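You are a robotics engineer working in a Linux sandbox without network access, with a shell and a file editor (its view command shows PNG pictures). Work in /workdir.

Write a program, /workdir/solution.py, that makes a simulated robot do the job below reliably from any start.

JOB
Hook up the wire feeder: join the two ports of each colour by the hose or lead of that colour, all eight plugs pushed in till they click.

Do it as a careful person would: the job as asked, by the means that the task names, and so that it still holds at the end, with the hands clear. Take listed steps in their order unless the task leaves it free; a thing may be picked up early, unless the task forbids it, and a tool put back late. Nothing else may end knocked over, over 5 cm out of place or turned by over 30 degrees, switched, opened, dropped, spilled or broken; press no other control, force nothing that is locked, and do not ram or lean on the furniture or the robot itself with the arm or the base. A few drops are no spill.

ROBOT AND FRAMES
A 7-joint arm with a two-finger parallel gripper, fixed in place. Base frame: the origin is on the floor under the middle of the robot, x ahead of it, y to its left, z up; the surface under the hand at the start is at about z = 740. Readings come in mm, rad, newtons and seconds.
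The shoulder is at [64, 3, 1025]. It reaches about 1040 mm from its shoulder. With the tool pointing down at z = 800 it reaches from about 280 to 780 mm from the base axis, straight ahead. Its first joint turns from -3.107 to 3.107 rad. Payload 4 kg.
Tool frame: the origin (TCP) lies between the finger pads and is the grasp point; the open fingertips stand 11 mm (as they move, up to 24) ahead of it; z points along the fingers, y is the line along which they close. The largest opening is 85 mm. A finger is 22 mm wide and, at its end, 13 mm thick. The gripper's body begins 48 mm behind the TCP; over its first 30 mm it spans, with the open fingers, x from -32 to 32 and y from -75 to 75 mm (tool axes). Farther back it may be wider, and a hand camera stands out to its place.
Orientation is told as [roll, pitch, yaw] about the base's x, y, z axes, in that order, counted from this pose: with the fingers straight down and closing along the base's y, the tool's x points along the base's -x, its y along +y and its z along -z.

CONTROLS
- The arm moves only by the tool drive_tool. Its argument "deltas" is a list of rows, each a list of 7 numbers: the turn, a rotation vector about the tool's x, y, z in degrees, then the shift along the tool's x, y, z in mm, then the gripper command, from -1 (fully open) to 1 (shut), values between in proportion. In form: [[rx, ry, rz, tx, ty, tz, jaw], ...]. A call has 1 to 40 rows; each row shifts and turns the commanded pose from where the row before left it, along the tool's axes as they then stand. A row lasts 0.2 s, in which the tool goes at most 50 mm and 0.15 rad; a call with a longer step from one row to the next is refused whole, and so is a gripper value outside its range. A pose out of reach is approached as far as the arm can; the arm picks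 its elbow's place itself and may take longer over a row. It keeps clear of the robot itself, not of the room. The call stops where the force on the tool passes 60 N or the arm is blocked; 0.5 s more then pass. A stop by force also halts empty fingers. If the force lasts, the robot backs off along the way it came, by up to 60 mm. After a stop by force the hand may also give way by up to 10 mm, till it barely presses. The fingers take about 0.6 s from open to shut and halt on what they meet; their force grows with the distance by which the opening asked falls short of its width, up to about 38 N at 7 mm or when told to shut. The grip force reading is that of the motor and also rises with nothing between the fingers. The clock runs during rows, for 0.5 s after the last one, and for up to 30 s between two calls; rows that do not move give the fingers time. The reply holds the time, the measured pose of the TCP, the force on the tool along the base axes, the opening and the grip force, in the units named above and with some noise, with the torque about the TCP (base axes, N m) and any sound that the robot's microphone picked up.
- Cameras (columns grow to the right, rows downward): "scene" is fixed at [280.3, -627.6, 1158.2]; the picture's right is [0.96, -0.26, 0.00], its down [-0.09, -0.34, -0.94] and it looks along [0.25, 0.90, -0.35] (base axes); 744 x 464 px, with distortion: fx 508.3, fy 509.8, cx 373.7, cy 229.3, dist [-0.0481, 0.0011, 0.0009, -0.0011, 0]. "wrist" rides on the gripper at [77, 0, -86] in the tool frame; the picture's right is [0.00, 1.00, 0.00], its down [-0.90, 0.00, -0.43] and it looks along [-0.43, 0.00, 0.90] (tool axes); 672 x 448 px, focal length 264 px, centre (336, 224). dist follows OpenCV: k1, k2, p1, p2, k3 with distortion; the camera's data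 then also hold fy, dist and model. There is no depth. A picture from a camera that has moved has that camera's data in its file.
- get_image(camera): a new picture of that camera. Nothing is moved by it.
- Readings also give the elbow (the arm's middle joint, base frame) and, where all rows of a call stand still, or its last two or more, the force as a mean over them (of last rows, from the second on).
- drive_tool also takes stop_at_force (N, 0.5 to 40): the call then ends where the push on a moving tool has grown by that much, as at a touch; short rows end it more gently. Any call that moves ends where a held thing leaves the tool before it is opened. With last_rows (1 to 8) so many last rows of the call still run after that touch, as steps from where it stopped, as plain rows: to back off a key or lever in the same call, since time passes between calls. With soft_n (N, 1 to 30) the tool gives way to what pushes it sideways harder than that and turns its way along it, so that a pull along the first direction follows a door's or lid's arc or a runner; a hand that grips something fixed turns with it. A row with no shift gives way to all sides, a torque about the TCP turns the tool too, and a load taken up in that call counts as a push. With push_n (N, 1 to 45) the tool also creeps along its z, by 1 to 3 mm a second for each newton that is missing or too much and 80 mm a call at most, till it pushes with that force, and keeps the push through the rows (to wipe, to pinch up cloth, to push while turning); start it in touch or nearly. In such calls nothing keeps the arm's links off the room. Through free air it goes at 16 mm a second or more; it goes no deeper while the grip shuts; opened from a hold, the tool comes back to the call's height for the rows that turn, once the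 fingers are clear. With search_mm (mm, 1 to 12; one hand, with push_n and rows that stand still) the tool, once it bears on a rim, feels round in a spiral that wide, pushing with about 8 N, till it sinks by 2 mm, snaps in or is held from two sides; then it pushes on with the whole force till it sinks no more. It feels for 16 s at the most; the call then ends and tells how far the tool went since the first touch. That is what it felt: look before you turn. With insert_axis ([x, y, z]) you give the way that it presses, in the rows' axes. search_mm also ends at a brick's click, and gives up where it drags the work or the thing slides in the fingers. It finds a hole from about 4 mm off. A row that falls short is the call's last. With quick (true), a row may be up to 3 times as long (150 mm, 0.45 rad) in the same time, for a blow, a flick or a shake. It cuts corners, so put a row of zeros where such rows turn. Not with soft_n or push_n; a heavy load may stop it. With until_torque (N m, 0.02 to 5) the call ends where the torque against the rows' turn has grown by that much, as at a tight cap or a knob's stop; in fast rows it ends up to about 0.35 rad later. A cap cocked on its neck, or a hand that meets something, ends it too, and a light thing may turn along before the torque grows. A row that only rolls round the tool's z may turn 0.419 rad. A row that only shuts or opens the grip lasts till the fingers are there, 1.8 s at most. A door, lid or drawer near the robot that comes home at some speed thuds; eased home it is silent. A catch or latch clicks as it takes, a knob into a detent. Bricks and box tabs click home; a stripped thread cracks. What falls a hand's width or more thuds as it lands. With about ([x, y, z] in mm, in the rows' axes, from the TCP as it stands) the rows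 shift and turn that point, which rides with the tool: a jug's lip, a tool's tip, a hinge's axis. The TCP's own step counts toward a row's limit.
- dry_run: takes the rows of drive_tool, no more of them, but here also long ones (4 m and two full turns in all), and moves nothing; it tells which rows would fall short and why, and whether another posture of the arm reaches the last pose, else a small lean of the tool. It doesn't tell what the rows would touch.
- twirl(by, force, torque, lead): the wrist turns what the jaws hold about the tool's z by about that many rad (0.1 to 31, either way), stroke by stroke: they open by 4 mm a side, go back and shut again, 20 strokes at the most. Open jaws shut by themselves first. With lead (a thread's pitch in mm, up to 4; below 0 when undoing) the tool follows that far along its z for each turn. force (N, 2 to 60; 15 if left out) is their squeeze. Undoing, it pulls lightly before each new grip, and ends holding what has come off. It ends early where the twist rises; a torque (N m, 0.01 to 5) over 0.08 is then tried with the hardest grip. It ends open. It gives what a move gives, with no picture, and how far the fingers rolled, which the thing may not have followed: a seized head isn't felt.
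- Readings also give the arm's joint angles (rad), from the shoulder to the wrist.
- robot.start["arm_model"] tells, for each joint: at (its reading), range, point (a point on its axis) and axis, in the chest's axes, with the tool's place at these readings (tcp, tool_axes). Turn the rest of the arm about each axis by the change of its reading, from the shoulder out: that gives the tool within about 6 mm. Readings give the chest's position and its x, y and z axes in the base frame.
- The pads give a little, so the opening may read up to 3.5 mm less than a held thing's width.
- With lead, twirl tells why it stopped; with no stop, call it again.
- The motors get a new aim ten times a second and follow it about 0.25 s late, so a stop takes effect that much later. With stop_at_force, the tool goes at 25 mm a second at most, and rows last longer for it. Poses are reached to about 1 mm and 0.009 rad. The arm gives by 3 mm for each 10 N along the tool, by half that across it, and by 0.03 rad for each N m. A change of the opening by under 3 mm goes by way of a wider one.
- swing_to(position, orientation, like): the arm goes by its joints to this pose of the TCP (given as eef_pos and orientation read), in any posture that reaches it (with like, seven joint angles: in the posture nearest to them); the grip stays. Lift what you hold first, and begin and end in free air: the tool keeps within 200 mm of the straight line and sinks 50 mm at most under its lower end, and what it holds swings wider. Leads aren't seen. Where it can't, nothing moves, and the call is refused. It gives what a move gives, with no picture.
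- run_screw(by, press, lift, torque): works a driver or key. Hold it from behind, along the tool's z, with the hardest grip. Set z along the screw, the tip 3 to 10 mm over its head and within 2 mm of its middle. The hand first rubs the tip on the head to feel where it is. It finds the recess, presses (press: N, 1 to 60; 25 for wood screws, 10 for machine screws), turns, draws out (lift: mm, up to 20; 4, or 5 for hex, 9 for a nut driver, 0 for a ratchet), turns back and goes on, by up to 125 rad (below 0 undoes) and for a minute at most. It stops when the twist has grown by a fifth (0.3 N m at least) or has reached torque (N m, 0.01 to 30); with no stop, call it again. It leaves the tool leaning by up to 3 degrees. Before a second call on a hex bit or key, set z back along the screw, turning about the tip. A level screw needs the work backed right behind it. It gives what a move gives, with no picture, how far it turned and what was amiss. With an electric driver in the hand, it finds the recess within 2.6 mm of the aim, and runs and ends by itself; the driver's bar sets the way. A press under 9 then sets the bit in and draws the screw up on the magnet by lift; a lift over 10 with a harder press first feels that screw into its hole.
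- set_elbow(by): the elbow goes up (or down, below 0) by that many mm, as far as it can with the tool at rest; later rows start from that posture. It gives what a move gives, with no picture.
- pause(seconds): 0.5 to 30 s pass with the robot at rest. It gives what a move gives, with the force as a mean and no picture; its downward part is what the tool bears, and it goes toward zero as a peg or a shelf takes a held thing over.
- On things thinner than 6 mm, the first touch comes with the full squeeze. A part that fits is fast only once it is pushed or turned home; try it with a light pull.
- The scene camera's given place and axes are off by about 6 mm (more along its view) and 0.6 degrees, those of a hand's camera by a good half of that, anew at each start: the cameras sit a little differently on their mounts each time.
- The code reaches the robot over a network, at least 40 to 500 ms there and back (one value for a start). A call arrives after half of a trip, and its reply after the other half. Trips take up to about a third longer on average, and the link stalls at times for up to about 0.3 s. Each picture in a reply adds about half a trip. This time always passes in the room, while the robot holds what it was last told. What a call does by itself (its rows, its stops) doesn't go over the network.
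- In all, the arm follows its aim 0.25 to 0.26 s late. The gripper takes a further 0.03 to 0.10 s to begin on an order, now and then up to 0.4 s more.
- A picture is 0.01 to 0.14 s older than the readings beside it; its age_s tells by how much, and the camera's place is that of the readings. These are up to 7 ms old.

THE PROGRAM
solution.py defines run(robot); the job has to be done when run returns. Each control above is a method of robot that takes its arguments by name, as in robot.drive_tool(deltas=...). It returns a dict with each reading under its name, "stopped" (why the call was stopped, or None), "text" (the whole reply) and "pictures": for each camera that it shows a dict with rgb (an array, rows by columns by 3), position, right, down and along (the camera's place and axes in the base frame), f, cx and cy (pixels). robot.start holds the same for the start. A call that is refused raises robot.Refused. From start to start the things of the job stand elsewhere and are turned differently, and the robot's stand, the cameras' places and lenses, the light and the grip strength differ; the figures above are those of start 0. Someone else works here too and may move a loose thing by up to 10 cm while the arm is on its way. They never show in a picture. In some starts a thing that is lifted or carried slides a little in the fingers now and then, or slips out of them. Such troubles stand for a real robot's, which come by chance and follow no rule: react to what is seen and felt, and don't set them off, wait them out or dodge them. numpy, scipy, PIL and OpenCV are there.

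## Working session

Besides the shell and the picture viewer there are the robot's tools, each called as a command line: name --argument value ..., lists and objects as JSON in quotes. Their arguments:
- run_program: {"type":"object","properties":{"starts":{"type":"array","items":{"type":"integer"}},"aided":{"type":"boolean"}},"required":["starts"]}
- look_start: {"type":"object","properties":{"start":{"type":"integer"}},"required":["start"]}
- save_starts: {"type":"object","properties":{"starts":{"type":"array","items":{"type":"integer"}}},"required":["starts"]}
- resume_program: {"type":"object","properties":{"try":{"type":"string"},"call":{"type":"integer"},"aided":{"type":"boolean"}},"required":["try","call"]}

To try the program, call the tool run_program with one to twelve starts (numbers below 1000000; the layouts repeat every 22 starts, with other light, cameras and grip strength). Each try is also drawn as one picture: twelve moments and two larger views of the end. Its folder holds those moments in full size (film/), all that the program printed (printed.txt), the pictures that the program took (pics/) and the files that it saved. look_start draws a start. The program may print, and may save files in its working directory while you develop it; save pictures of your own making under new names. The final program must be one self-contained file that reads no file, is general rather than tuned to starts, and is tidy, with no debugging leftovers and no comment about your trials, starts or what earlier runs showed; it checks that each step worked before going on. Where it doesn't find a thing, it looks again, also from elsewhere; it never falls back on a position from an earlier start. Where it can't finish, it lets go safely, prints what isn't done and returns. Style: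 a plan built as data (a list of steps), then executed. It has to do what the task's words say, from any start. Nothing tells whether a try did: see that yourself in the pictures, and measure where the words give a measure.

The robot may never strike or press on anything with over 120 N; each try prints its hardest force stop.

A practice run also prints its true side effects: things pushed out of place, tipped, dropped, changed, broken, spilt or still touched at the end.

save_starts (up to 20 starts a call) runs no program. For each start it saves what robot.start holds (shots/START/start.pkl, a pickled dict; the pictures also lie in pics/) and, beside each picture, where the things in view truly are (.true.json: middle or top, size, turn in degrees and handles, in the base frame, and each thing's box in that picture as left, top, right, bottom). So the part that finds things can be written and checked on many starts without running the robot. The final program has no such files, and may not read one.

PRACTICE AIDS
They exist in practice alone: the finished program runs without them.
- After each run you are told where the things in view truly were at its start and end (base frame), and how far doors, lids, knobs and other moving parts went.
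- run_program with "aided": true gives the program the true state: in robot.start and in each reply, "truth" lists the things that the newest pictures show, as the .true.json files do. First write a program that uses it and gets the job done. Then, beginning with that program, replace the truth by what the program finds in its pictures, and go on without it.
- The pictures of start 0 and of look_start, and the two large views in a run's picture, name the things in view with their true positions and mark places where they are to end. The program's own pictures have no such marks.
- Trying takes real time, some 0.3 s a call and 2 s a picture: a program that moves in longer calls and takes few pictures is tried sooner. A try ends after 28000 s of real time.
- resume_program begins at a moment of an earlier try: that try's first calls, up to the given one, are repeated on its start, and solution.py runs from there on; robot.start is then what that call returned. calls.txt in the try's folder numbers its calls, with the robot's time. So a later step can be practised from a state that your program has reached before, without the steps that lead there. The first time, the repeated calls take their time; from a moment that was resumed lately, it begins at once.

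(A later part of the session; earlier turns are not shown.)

View /workdir/v/m_scene_0.png

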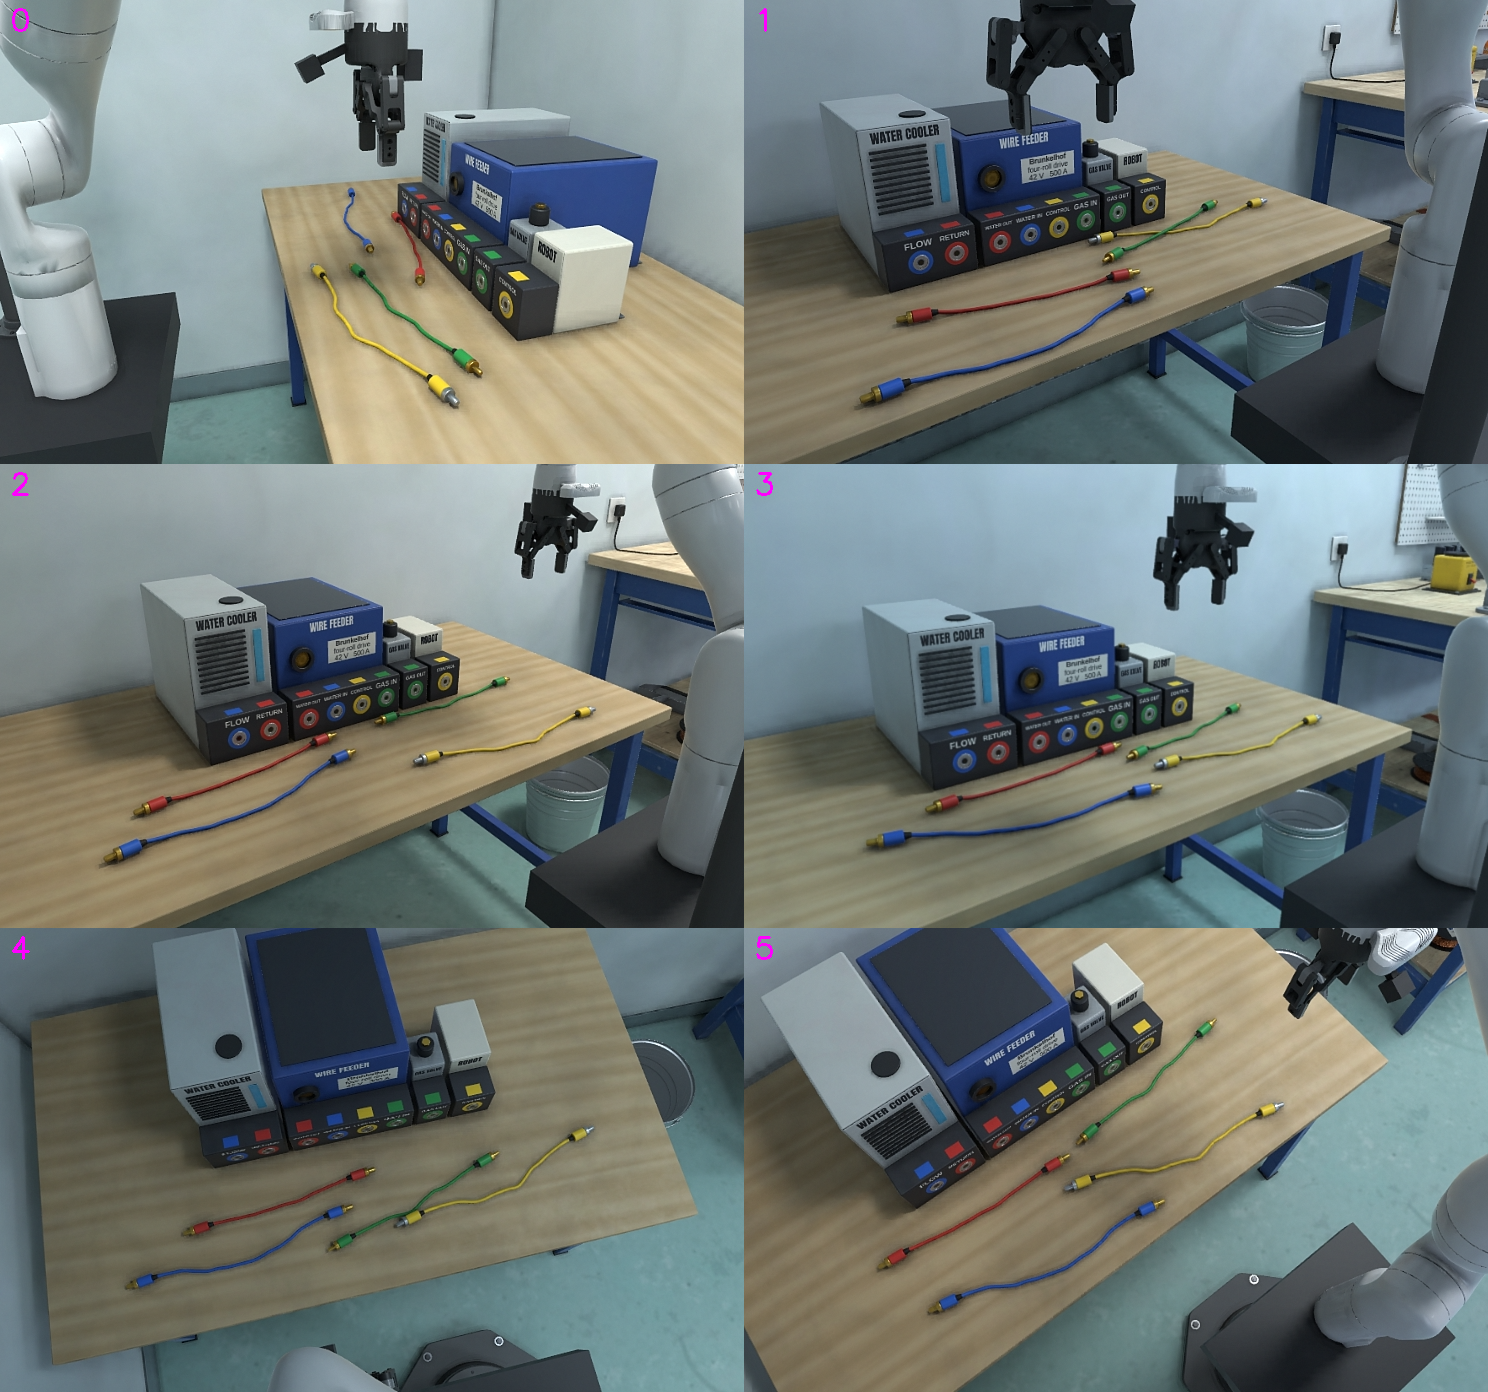

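View /workdir/v/m_wrist_0.png

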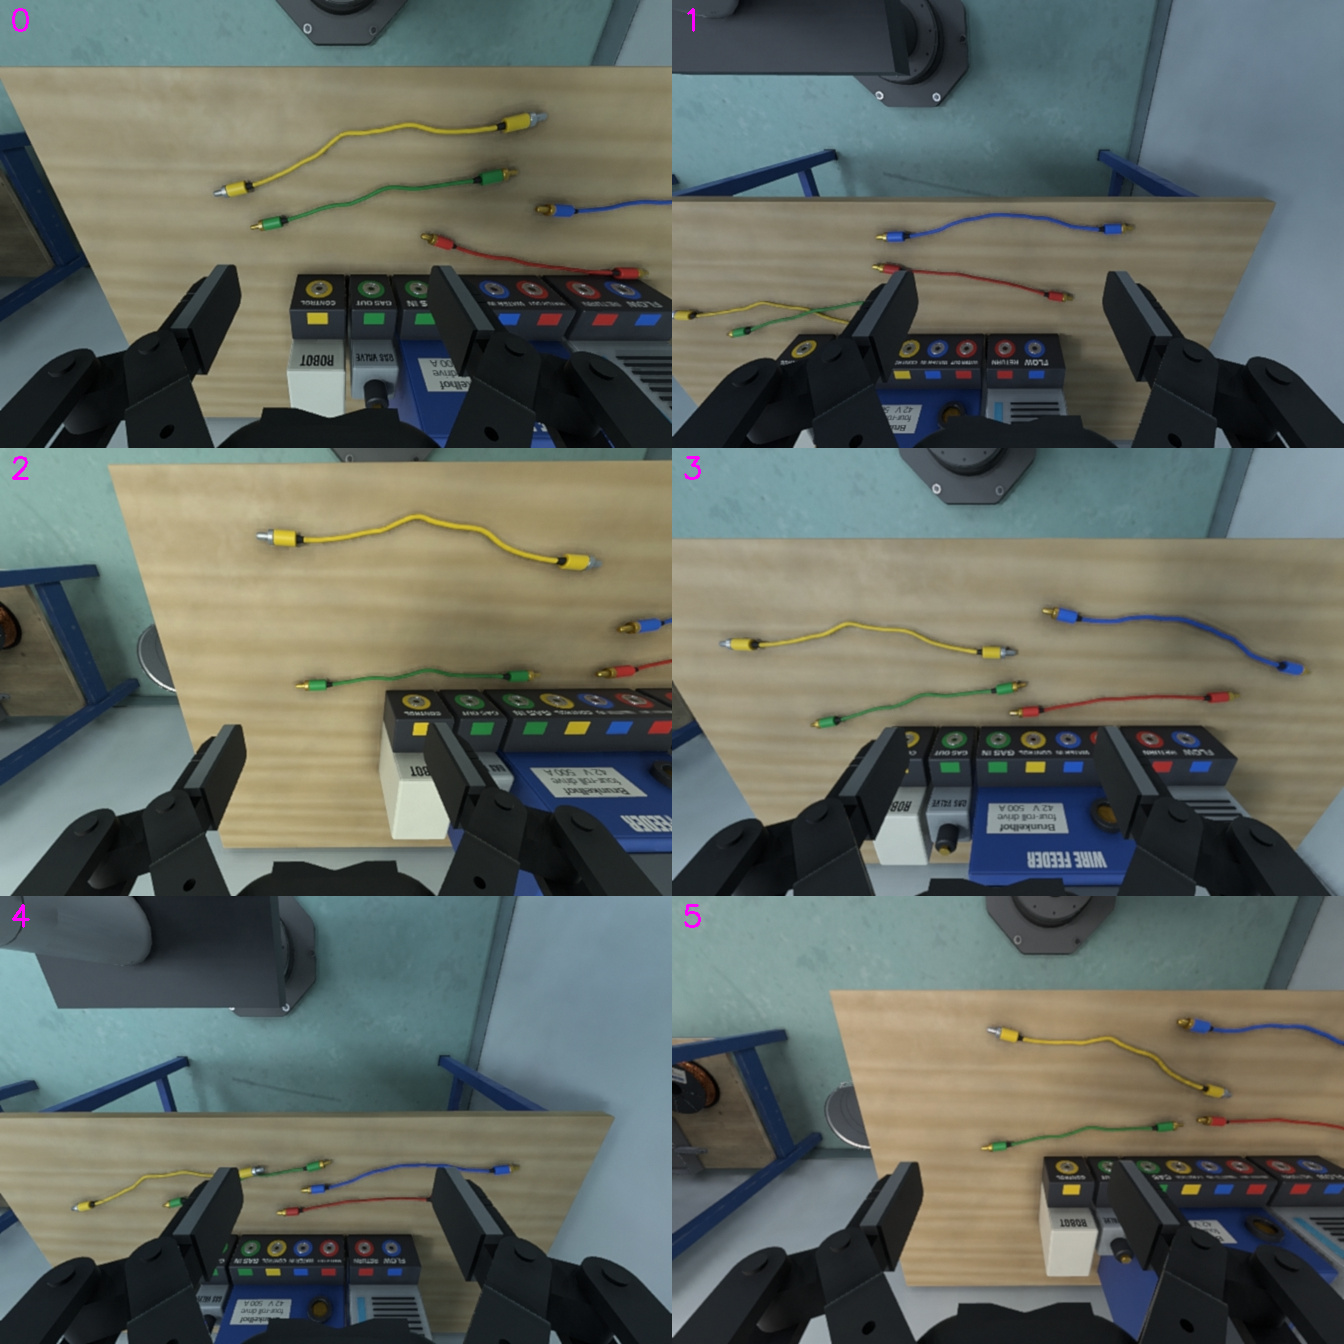

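View /workdir/v/m_scene_1.png

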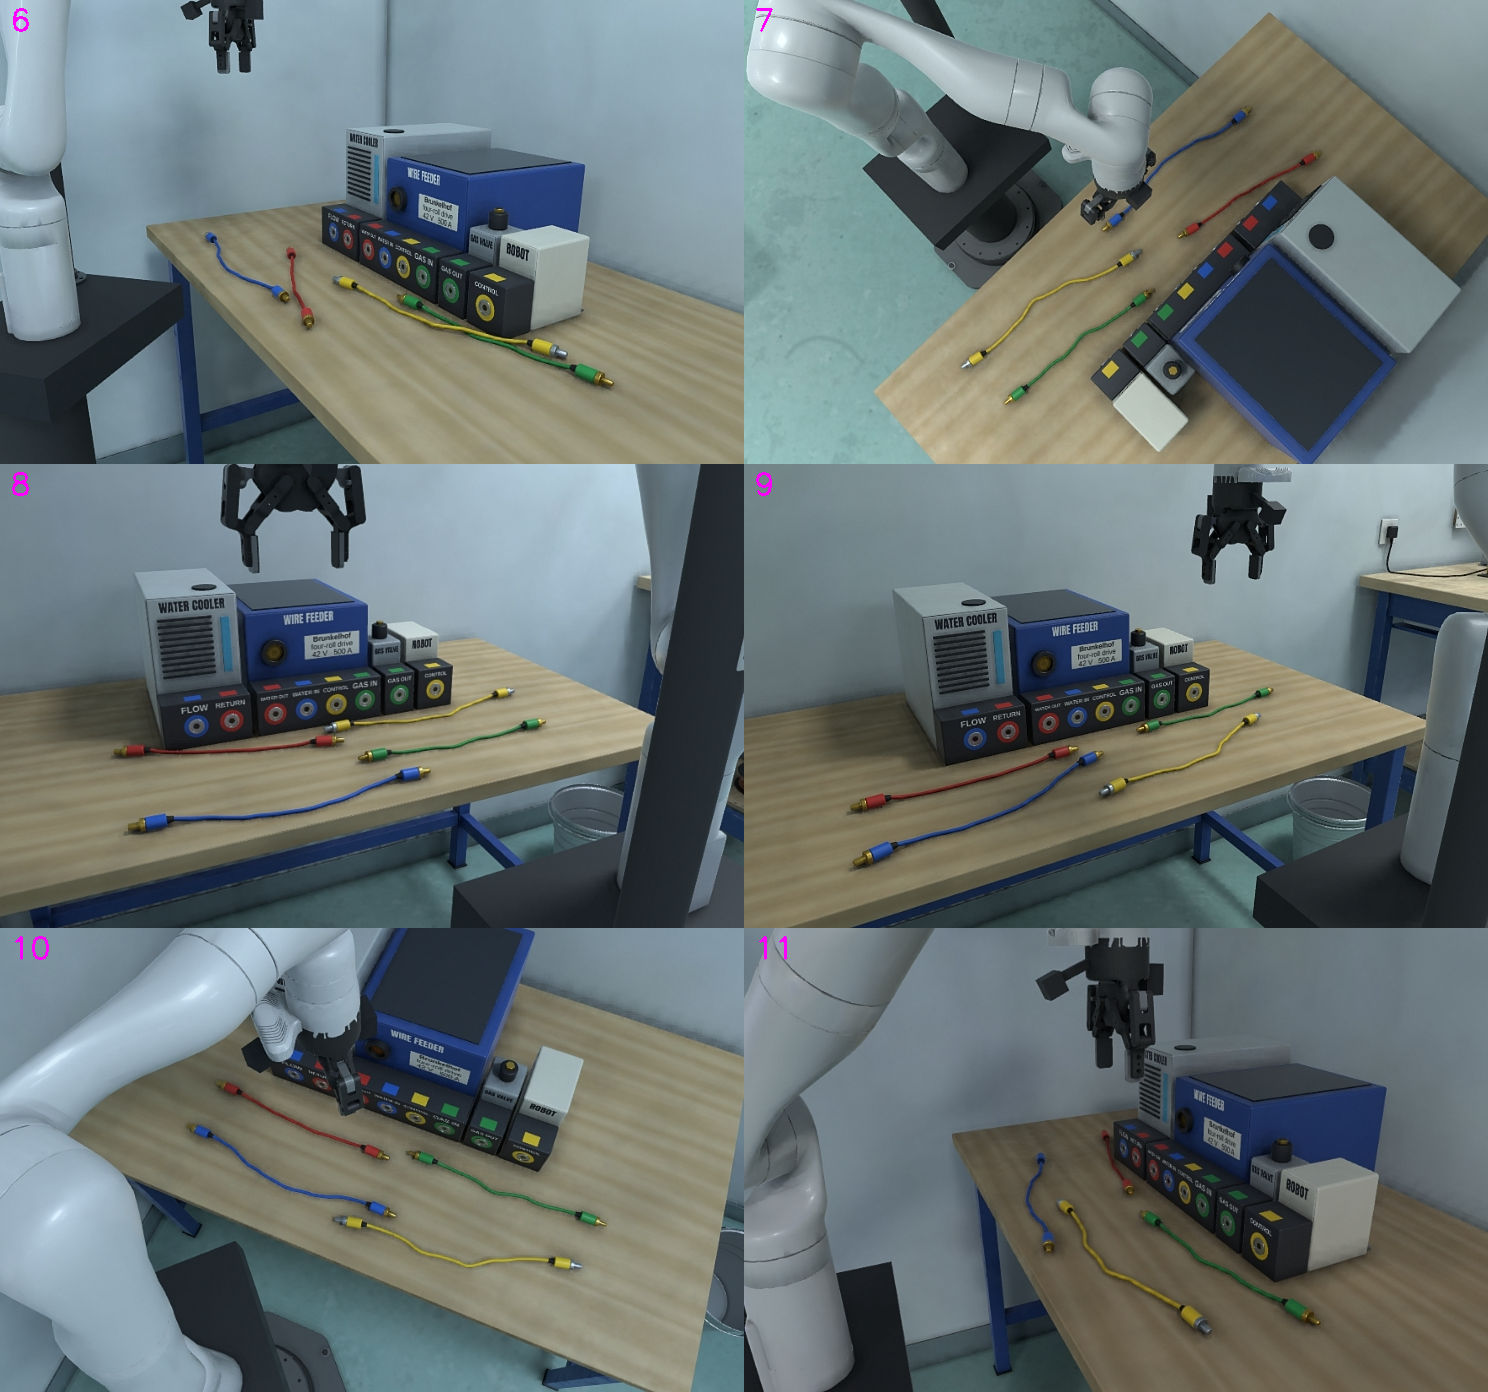

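View /workdir/v/m_scene_2.png

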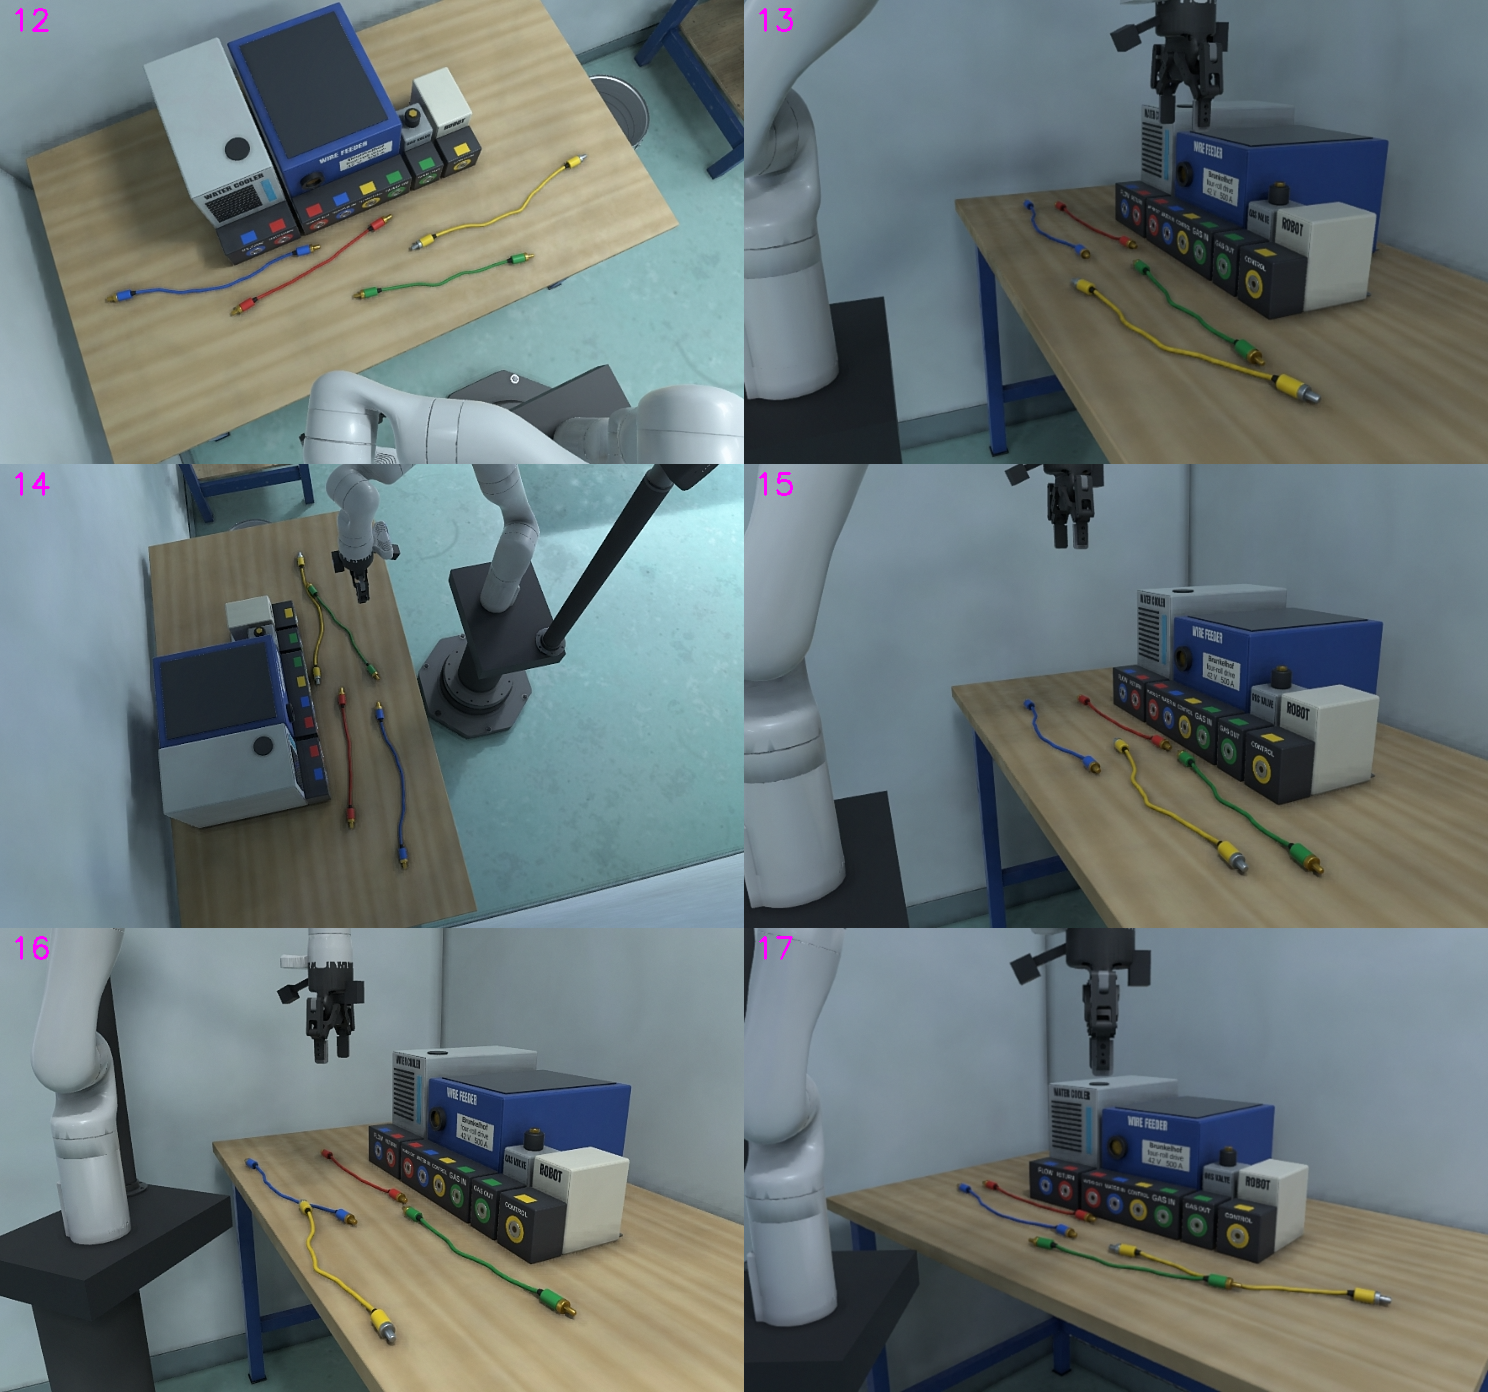

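View /workdir/v/m_scene_3.png

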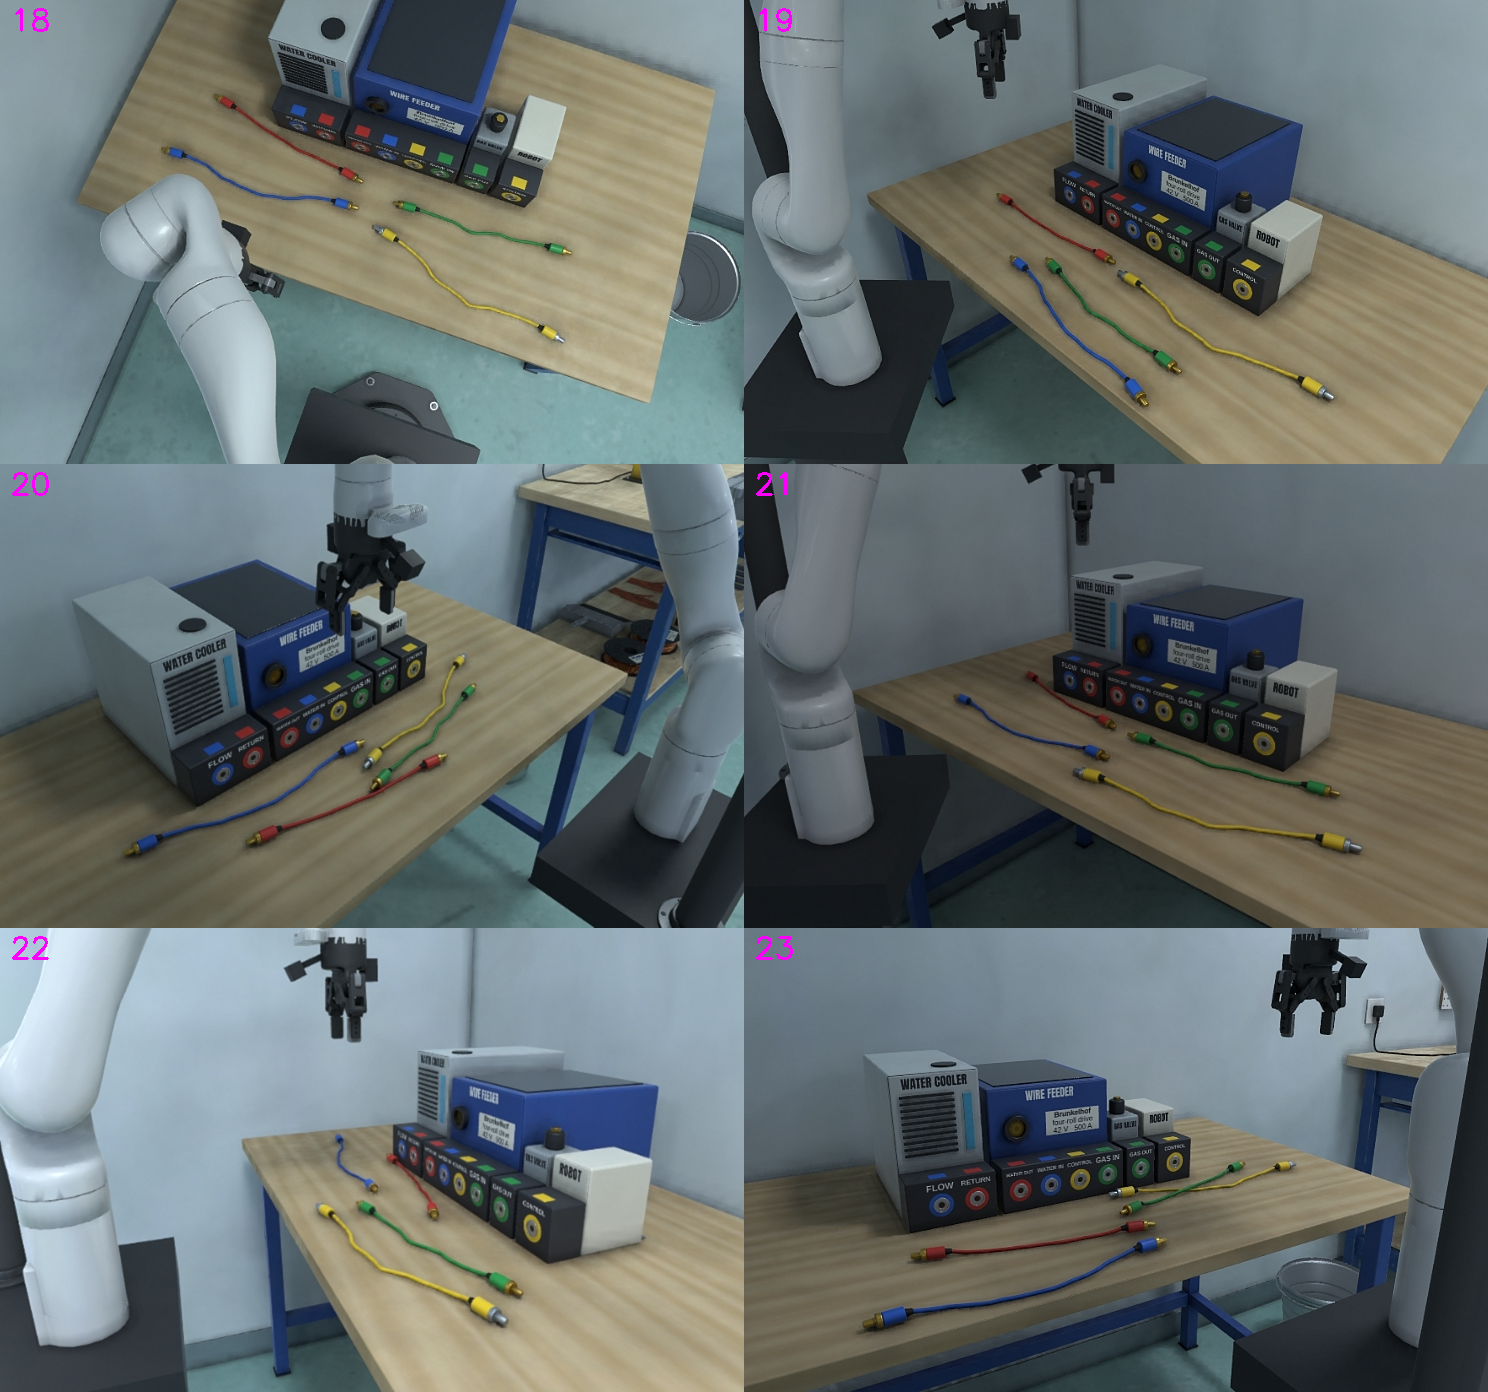

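```bash
cd /workdir; mkdir -p dev; cat > dev/base.py <<'E'
import numpy as np, cv2, pickle
from scipy.spatial.transform import Rotation as Rot
R0=np.diag([-1.,1.,-1.])
def rpy2R(o): return Rot.from_euler('xyz',o).as_matrix()@R0
def R2rpy(R): return Rot.from_matrix(R@R0).as_euler('xyz')
def toolR(yaw,tilt): return Rot.from_euler('z',yaw,degrees=True).as_matrix()@Rot.from_euler('y',-tilt,degrees=True).as_matrix()@R0
class Arm:
    def __init__(s,robot):
        s.r=robot; s.last=robot.start; s.jaw=-1; s.log=[]
    @property
    def p(s): return np.array(s.last['eef_pos'],float)
    @property
    def R(s): return rpy2R(s.last['orientation'])
    def rows(s,p,R,jaw,step=45,rs=0.14,p0=None,Rs=None):
        p0=s.p if p0 is None else p0; Rs=s.R if Rs is None else Rs
        rv=Rot.from_matrix(Rs.T@R).as_rotvec(); d=np.array(p)-p0
        n=int(max(1,np.ceil(np.linalg.norm(d)/step),np.ceil(np.linalg.norm(rv)/rs)))
        out=[]
        for i in range(n):
            Ri=Rs@Rot.from_rotvec(rv*i/n).as_matrix()
            out.append([*np.degrees(rv/n),*(Ri.T@d/n),jaw])
        return [[float(x) for x in r] for r in out]
    def drive(s,rows,**k):
        s.last=s.r.drive_tool(deltas=rows,**k); return s.last
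    def go(s,p,R=None,jaw=None,step=45,**k):
        R=s.R if R is None else R
        if jaw is not None: s.jaw=jaw
        r=s.drive(s.rows(p,R,s.jaw,step),**k)
        print('go',np.round(p,1),'err',np.round(s.p-p,1),np.round(np.degrees(Rot.from_matrix(s.R@R.T).as_rotvec()),2),r['stopped'],'F',r['force'],'t',r['time_s'],'q',r['joint angles'])
        return r
    def grip(s,jaw):
        s.jaw=jaw; r=s.drive([[0,0,0,0,0,0,jaw]]); print('grip',jaw,r['opening'],r['gripper_force'],r['force']); return r
    def pic(s,cam='wrist'):
        r=s.r.get_image(camera=cam); s.log.append(r); 
        if 'eef_pos' in r: s.last=r
        return r
    def save(s): pickle.dump(s.log,open('log.pkl','wb'))
E
cat > dev/e1.py <<'E'
def run(robot):
    a=Arm(robot)
    r=a.go([500,200,1000],toolR(0,0)); print(r['text'], list(r.keys()), list(r['pictures'].keys()))
    r=a.pic(); print(r['text'], list(r.keys()))
    for y in [400,300,200,100,0]:
        a.go([600,y,850],toolR(0,20)); a.pic()
    a.go([630,100,800],toolR(0,20)); a.pic(); a.pic('scene')
    a.go([630,300,800],toolR(0,20)); a.pic()
    a.go([556,-114,850],toolR(-77,20)); a.pic()
    a.go([556,-114,790],toolR(-77,20),jaw=0); a.pic()
    a.go([556,-114,760],toolR(-77,20),jaw=0); a.pic(); a.pic('scene')
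    print(robot.dry_run(deltas=[[0,0,0,-500,0,0,0]]))
    a.save()
E
cat dev/base.py dev/e1.py > solution.py
```

```text
(no output)
```

run_program --starts '[0]' --aided true

```text
start 0: the program ran to its end; ended at 20 s after 25 calls; force stops 0; side effects: none; picture: runs/004_start0/film.png
truly, at the start (base frame, mm): red water hose middle [627.0, 301.0, 744.0]; red hose plug middle [643.0, 462.0, 749.0], turned -1.0 degrees; red hose plug middle [585.0, 144.0, 749.0], turned 160.0 degrees; blue water hose middle [542.0, 497.0, 744.0]; blue hose plug middle [587.0, 685.0, 749.0], turned -8.0 degrees; blue hose plug middle [533.0, 305.0, 749.0], turned 177.0 degrees; green gas hose middle [515.0, 43.0, 744.0]; green hose plug middle [483.0, 203.0, 749.0], turned 13.0 degrees; green hose plug middle [556.0, -114.0, 749.0], turned -167.0 degrees; yellow control lead middle [442.0, 26.0, 744.0]; yellow plug middle [413.0, 216.0, 749.0], turned 13.0 degrees; yellow plug middle [503.0, -158.0, 749.0], turned -167.0 degrees
truly, at the end (base frame, mm): red water hose middle [627.0, 301.0, 744.0]; red hose plug middle [643.0, 462.0, 749.0], turned -1.0 degrees; blue water hose middle [542.0, 497.0, 744.0]; blue hose plug middle [533.0, 305.0, 749.0], turned 177.0 degrees; green gas hose middle [515.0, 43.0, 744.0]; green hose plug middle [483.0, 203.0, 749.0], turned 13.0 degrees; green hose plug middle [556.0, -114.0, 749.0], turned -167.0 degrees; yellow control lead middle [442.0, 26.0, 744.0]; yellow plug middle [413.0, 216.0, 749.0], turned 13.0 degrees; yellow plug middle [503.0, -158.0, 749.0], turned -167.0 degrees
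[-0.4, -0.7, 0.3] t 17.4 q [2.363, -1.265, 1.574, 1.768, 1.532, 1.742, 0.829]
go [ 556 -114  790] err [ 2.9  1.1 -2.1] [0.17 0.04 0.4 ] None F [-0.3, 0.3, -0.9] t 19.3 q [2.382, -1.363, 1.676, 1.778, 1.637, 1.669, 0.803]
go [ 556 -114  760] err [ 0.9 -1.9  4.5] [-0.29 -0.01 -0.14] None F [-0.9, 1.2, 10.6] t 20.2 q [2.384, -1.407, 1.703, 1.792, 1.686, 1.662, 0.775]
{'stopped': None, 'text': 'would fall short: row 1 (row 1: joint 4 at its end (1 is at the shoulder); short by 38.0 mm and 0.0 rad; no clear posture reaches the last pose from here; it does with the tool turned by [-0.279, -0.419, 0.122] rad about the base axes)', 'would fall short': 'row 1 (row 1: joint 4 at its end (1 is at the shoulder); short by 38.0 mm and 0.0 rad; no clear posture reaches the last pose from here; it does with the tool turned by [-0.279, -0.419, 0.122] rad about the base axes)', 'truth': [{'name': 'red water hose', 'centre': [627.0, 301.0, 744.0], 'corners': [[595.0, 170.0, 749.0], [643.0, 434.0, 749.0], [643.0, 434.0, 749.0], [595.0, 170.0, 749.0]], 'top_z': 749.0}, {'name': 'red hose plug', 'centre': [643.0, 462.0, 749.0], 'size': [18.0, 18.0, 59.0], 'yaw': -1.0, 'tilt': 90, 'foot_top_z': [736.0, 761.0]}, {'name': 'blue water hose', 'centre': [542.0, 497.0, 744.0], 'corners': [[535.0, 332.0, 749.0], [583.0, 658.0, 749.0], [583.0, 658.0, 749.0], [535.0, 332.0, 749.0]], 'top_z': 749.0}, {'name': 'blue hose plug', 'centre': [533.0, 305.0, 749.0], 'size': [18.0, 18.0, 59.0], 'yaw': 177.0, 'tilt': 90, 'foot_top_z': [740.0, 758.0]}, {'name': 'green gas hose', 'centre': [515.0, 43.0, 744.0], 'corners': [[550.0, -87.0, 749.0], [550.0, -87.0, 749.0], [489.0, 176.0, 749.0], [489.0, 176.0, 749.0]], 'top_z': 749.0}, {'name': 'green hose plug', 'centre': [483.0, 203.0, 749.0], 'size': [18.0, 18.0, 59.0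], 'yaw': 13.0, 'tilt': 90, 'foot_top_z': [740.0, 758.0]}, {'name': 'green hose plug', 'centre': [556.0, -114.0, 749.0], 'size': [18.0, 18.0, 59.0], 'yaw': -167.0, 'tilt': 90, 'foot_top_z': [740.0, 758.0]}, {'name': 'yellow control lead', 'centre': [442.0, 26.0, 744.0], 'corners': [[496.0, -131.0, 749.0], [496.0, -131.0, 749.0], [420.0, 190.0, 749.0], [420.0, 190.0, 749.0]], 'top_z': 749.0}, {'name': 'yellow plug', 'centre': [413.0, 216.0, 749.0], 'size': [18.0, 18.0, 59.0], 'yaw': 13.0, 'tilt': 90, 'foot_top_z': [740.0, 758.0]}, {'name': 'yellow plug', 'centre': [503.0, -158.0, 749.0], 'size': [18.0, 18.0, 59.0], 'yaw': -167.0, 'tilt': 90, 'foot_top_z': [740.0, 758.0]}], 'pictures': {}}
```

```bash
cd /workdir; ls runs/004_start0 runs/004_start0/*/; cut -c1-600 runs/004_start0/printed.txt; cat runs/004_start0/calls.txt | cut -c1-200
```

```text
runs/004_start0:
calls.txt
film
film.png
log.pkl
pics
printed.txt
solution.py

runs/004_start0/film/:
00_0s.png
01_6s.png
02_6s.png
03_12s.png
04_12s.png
05_12s.png
06_12s.png
07_17s.png
08_17s.png
09_20s.png
10_20s.png
11_20s.png

runs/004_start0/pics/:
000_scene.json
000_scene.png
000_wrist.json
000_wrist.png
002_wrist.json
002_wrist.png
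005_wrist.json
005_wrist.png
007_wrist.json
007_wrist.png
009_wrist.json
009_wrist.png
011_wrist.json
011_wrist.png
013_wrist.json
013_wrist.png
016_wrist.json
016_wrist.png
017_scene.json
017_scene.png
019_wrist.json
019_wrist.png
022_wrist.json
022_wrist.png
024_wrist.json
024_wrist.png
026_wrist.json
026_wrist.png
027_scene.json
027_scene.png
go [ 500  200 1000] err [ 1.  -3.7  1. ] [-0.   -0.11 -0.11] None F [0.5, -0.3, 0.4] t 2.4 q [2.831, -0.805, 1.752, 1.454, 0.791, 1.522, 2.089]
time_s: 2.4
eef_pos: [501.0, 196.3, 1001.0]
orientation: [0.0, -0.002, -0.002]
force: [0.5, -0.3, 0.4]
ft_torque: [0.02, 0.0, 0.0]
opening: 85.1
gripper_force: 0.0
joint angles: [2.831, -0.805, 1.752, 1.454, 0.791, 1.522, 2.089]
elbow: [346.1, -78.6, 1321.9]
joints allow a turn about the tool's z of: [5.411, -1.222]
chest position: [-0.1, 0.0, 1024.8]
chest axes: [[1.0, 0.0, 0.0], [0.0, 1.0, 0.0], [0.0, 0.0, 1.0]] ['stopped', 'text', 'time_s', 'eef_pos', 'orientation', 'force', 'ft_torque', 'opening', 'gripper_force', 'joint angles', 'elbow', "joints allow a turn about the tool's z of", 'chest position', 'chest axes', 'truth', 'pictures'] []
taken ['stopped', 'text', 'taken', 'truth', 'pictures']
go [600 400 850] err [ -52.1 -110.8   78.6] [ 0.03 10.78 -0.29] None F [0.1, 0.6, 0.1] t 5.5 q [3.063, -1.114, 1.595, 1.431, 1.272, 1.576, 1.784]
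go [600 300 850] err [-36.   -7.2  54.2] [ 0.51  7.22 -0.14] None F [0.7, 0.4, 0.4] t 6.6 q [3.06, -1.164, 1.599, 1.482, 1.382, 1.536, 1.737]
go [600 200 850] err [1.6 1.5 1. ] [ 0.11 -0.11  0.27] None F [0.4, -0.3, 0.4] t 7.8 q [2.836, -1.215, 1.656, 1.723, 1.58, 1.377, 1.71]
go [600 100 850] err [-2.9  0.8 -2.6] [ 0.16 -0.23  0.17] None F [-0.2, 0.5, -0.7] t 9.1 q [2.58, -1.223, 1.613, 1.859, 1.59, 1.337, 1.813]
go [600   0 850] err [1.2 4.3 0.4] [-0.16  0.12  0.06] None F [0.1, 0.1, 0.5] t 10.4 q [2.358, -1.239, 1.576, 1.876, 1.573, 1.312, 2.011]
go [630 100 800] err [ 1.8 -0.5 -1.7] [-0.54  0.23 -0.19] None F [0.0, 1.0, 0.4] t 11.7 q [2.627, -1.321, 1.693, 1.763, 1.686, 1.307, 1.852]
go [630 300 800] err [ 0.9 -9.8  4.2] [ 0.38  0.12 -0.26] None F [-0.2, 0.1, 0.4] t 14.0 q [3.061, -1.407, 1.621, 1.489, 1.745, 1.475, 1.71]
go [ 556 -114  850] err [-4.5  0.8  3.2] [-0.02 -0.39 -0.21] None F [-0.4, -0.7, 0.3] t 17.4 q [2.363, -1.265, 1.574, 1.768, 1.532, 1.742, 0.829]
go [ 556 -114  790] err [ 2.9  1.1 -2.1] [0.17 0.04 0.4 ] None F [-0.3, 0.3, -0.9] t 19.3 q [2.382, -1.363, 1.676, 1.778, 1.637, 1.669, 0.803]
go [ 556 -114  760] err [ 0.9 -1.9  4.5] [-0.29 -0.01 -0.14] None F [-0.9, 1.2, 10.6] t 20.2 q [2.384, -1.407, 1.703, 1.792, 1.686, 1.662, 0.775]
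{'stopped': None, 'text': 'would fall short: row 1 (row 1: joint 4 at its end (1 is at the shoulder); short by 38.0 mm and 0.0 rad; no clear posture reaches the last pose from here; it does with the tool turned by [-0.279, -0.419, 0.122] rad about the base axes)', 'would fall short': 'row 1 (row 1: joint 4 at its end (1 is at the shoulder); short by 38.0 mm and 0.0 rad; no clear posture reaches the last pose from here; it does with the tool turned by [-0.279, -0.419, 0.122] rad about the base axes)', 'truth': [{'name': 'red water hose', 'centre': [627.0, 301.0, 744.0], 'corners': [[595.0, 170.
1 2.4 s drive_tool
2 2.4 s get_image
3 5.5 s drive_tool
4 5.5 s get_image
5 6.6 s drive_tool
6 6.6 s get_image
7 7.8 s drive_tool
8 7.9 s get_image
9 9.1 s drive_tool
10 9.2 s get_image
11 10.4 s drive_tool
12 10.5 s get_image
13 11.7 s drive_tool
14 11.8 s get_image
15 11.9 s get_image
16 14.0 s drive_tool
17 14.1 s get_image
18 17.4 s drive_tool
19 17.5 s get_image
20 19.3 s drive_tool
21 19.3 s get_image
22 20.2 s drive_tool
23 20.2 s get_image
24 20.3 s get_image
25 20.4 s dry_run
```

View /workdir/runs/004_start0/film.png

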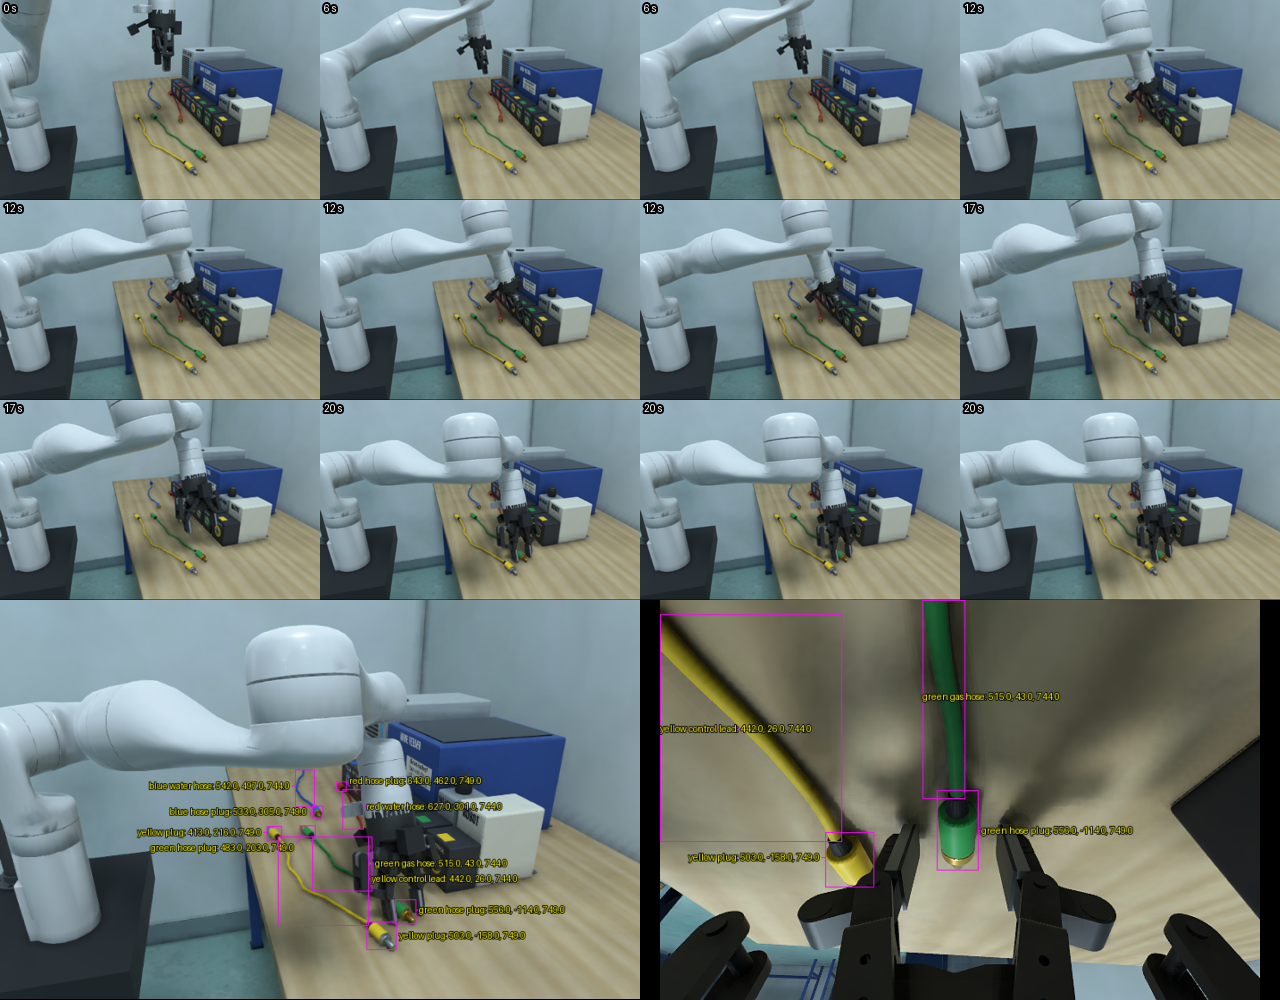

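```bash
cd /workdir; cat > dev/mo.py <<'E'
import sys,numpy as np,cv2
from PIL import Image
# mo.py out cols scale files...
out=sys.argv[1]; cols=int(sys.argv[2]); sc=float(sys.argv[3]); ims=[]
for f in sys.argv[4:]:
    im=np.array(Image.open(f).convert('RGB')); im=cv2.resize(im,(int(672*sc),int(448*sc)),interpolation=cv2.INTER_AREA if sc<1 else cv2.INTER_CUBIC)
    cv2.putText(im,f.split('/')[-1][:-4],(5,18),0,.55,(255,0,255),2); ims.append(im)
while len(ims)%cols: ims.append(ims[0]*0)
Image.fromarray(np.vstack([np.hstack(ims[i:i+cols]) for i in range(0,len(ims),cols)])).save(out)
E
P=runs/004_start0/pics; python3 dev/mo.py v/a.png 2 1 $P/009_wrist.png $P/013_wrist.png $P/016_wrist.png $P/019_wrist.png $P/022_wrist.png $P/024_wrist.png
```

```text
(no output)
```

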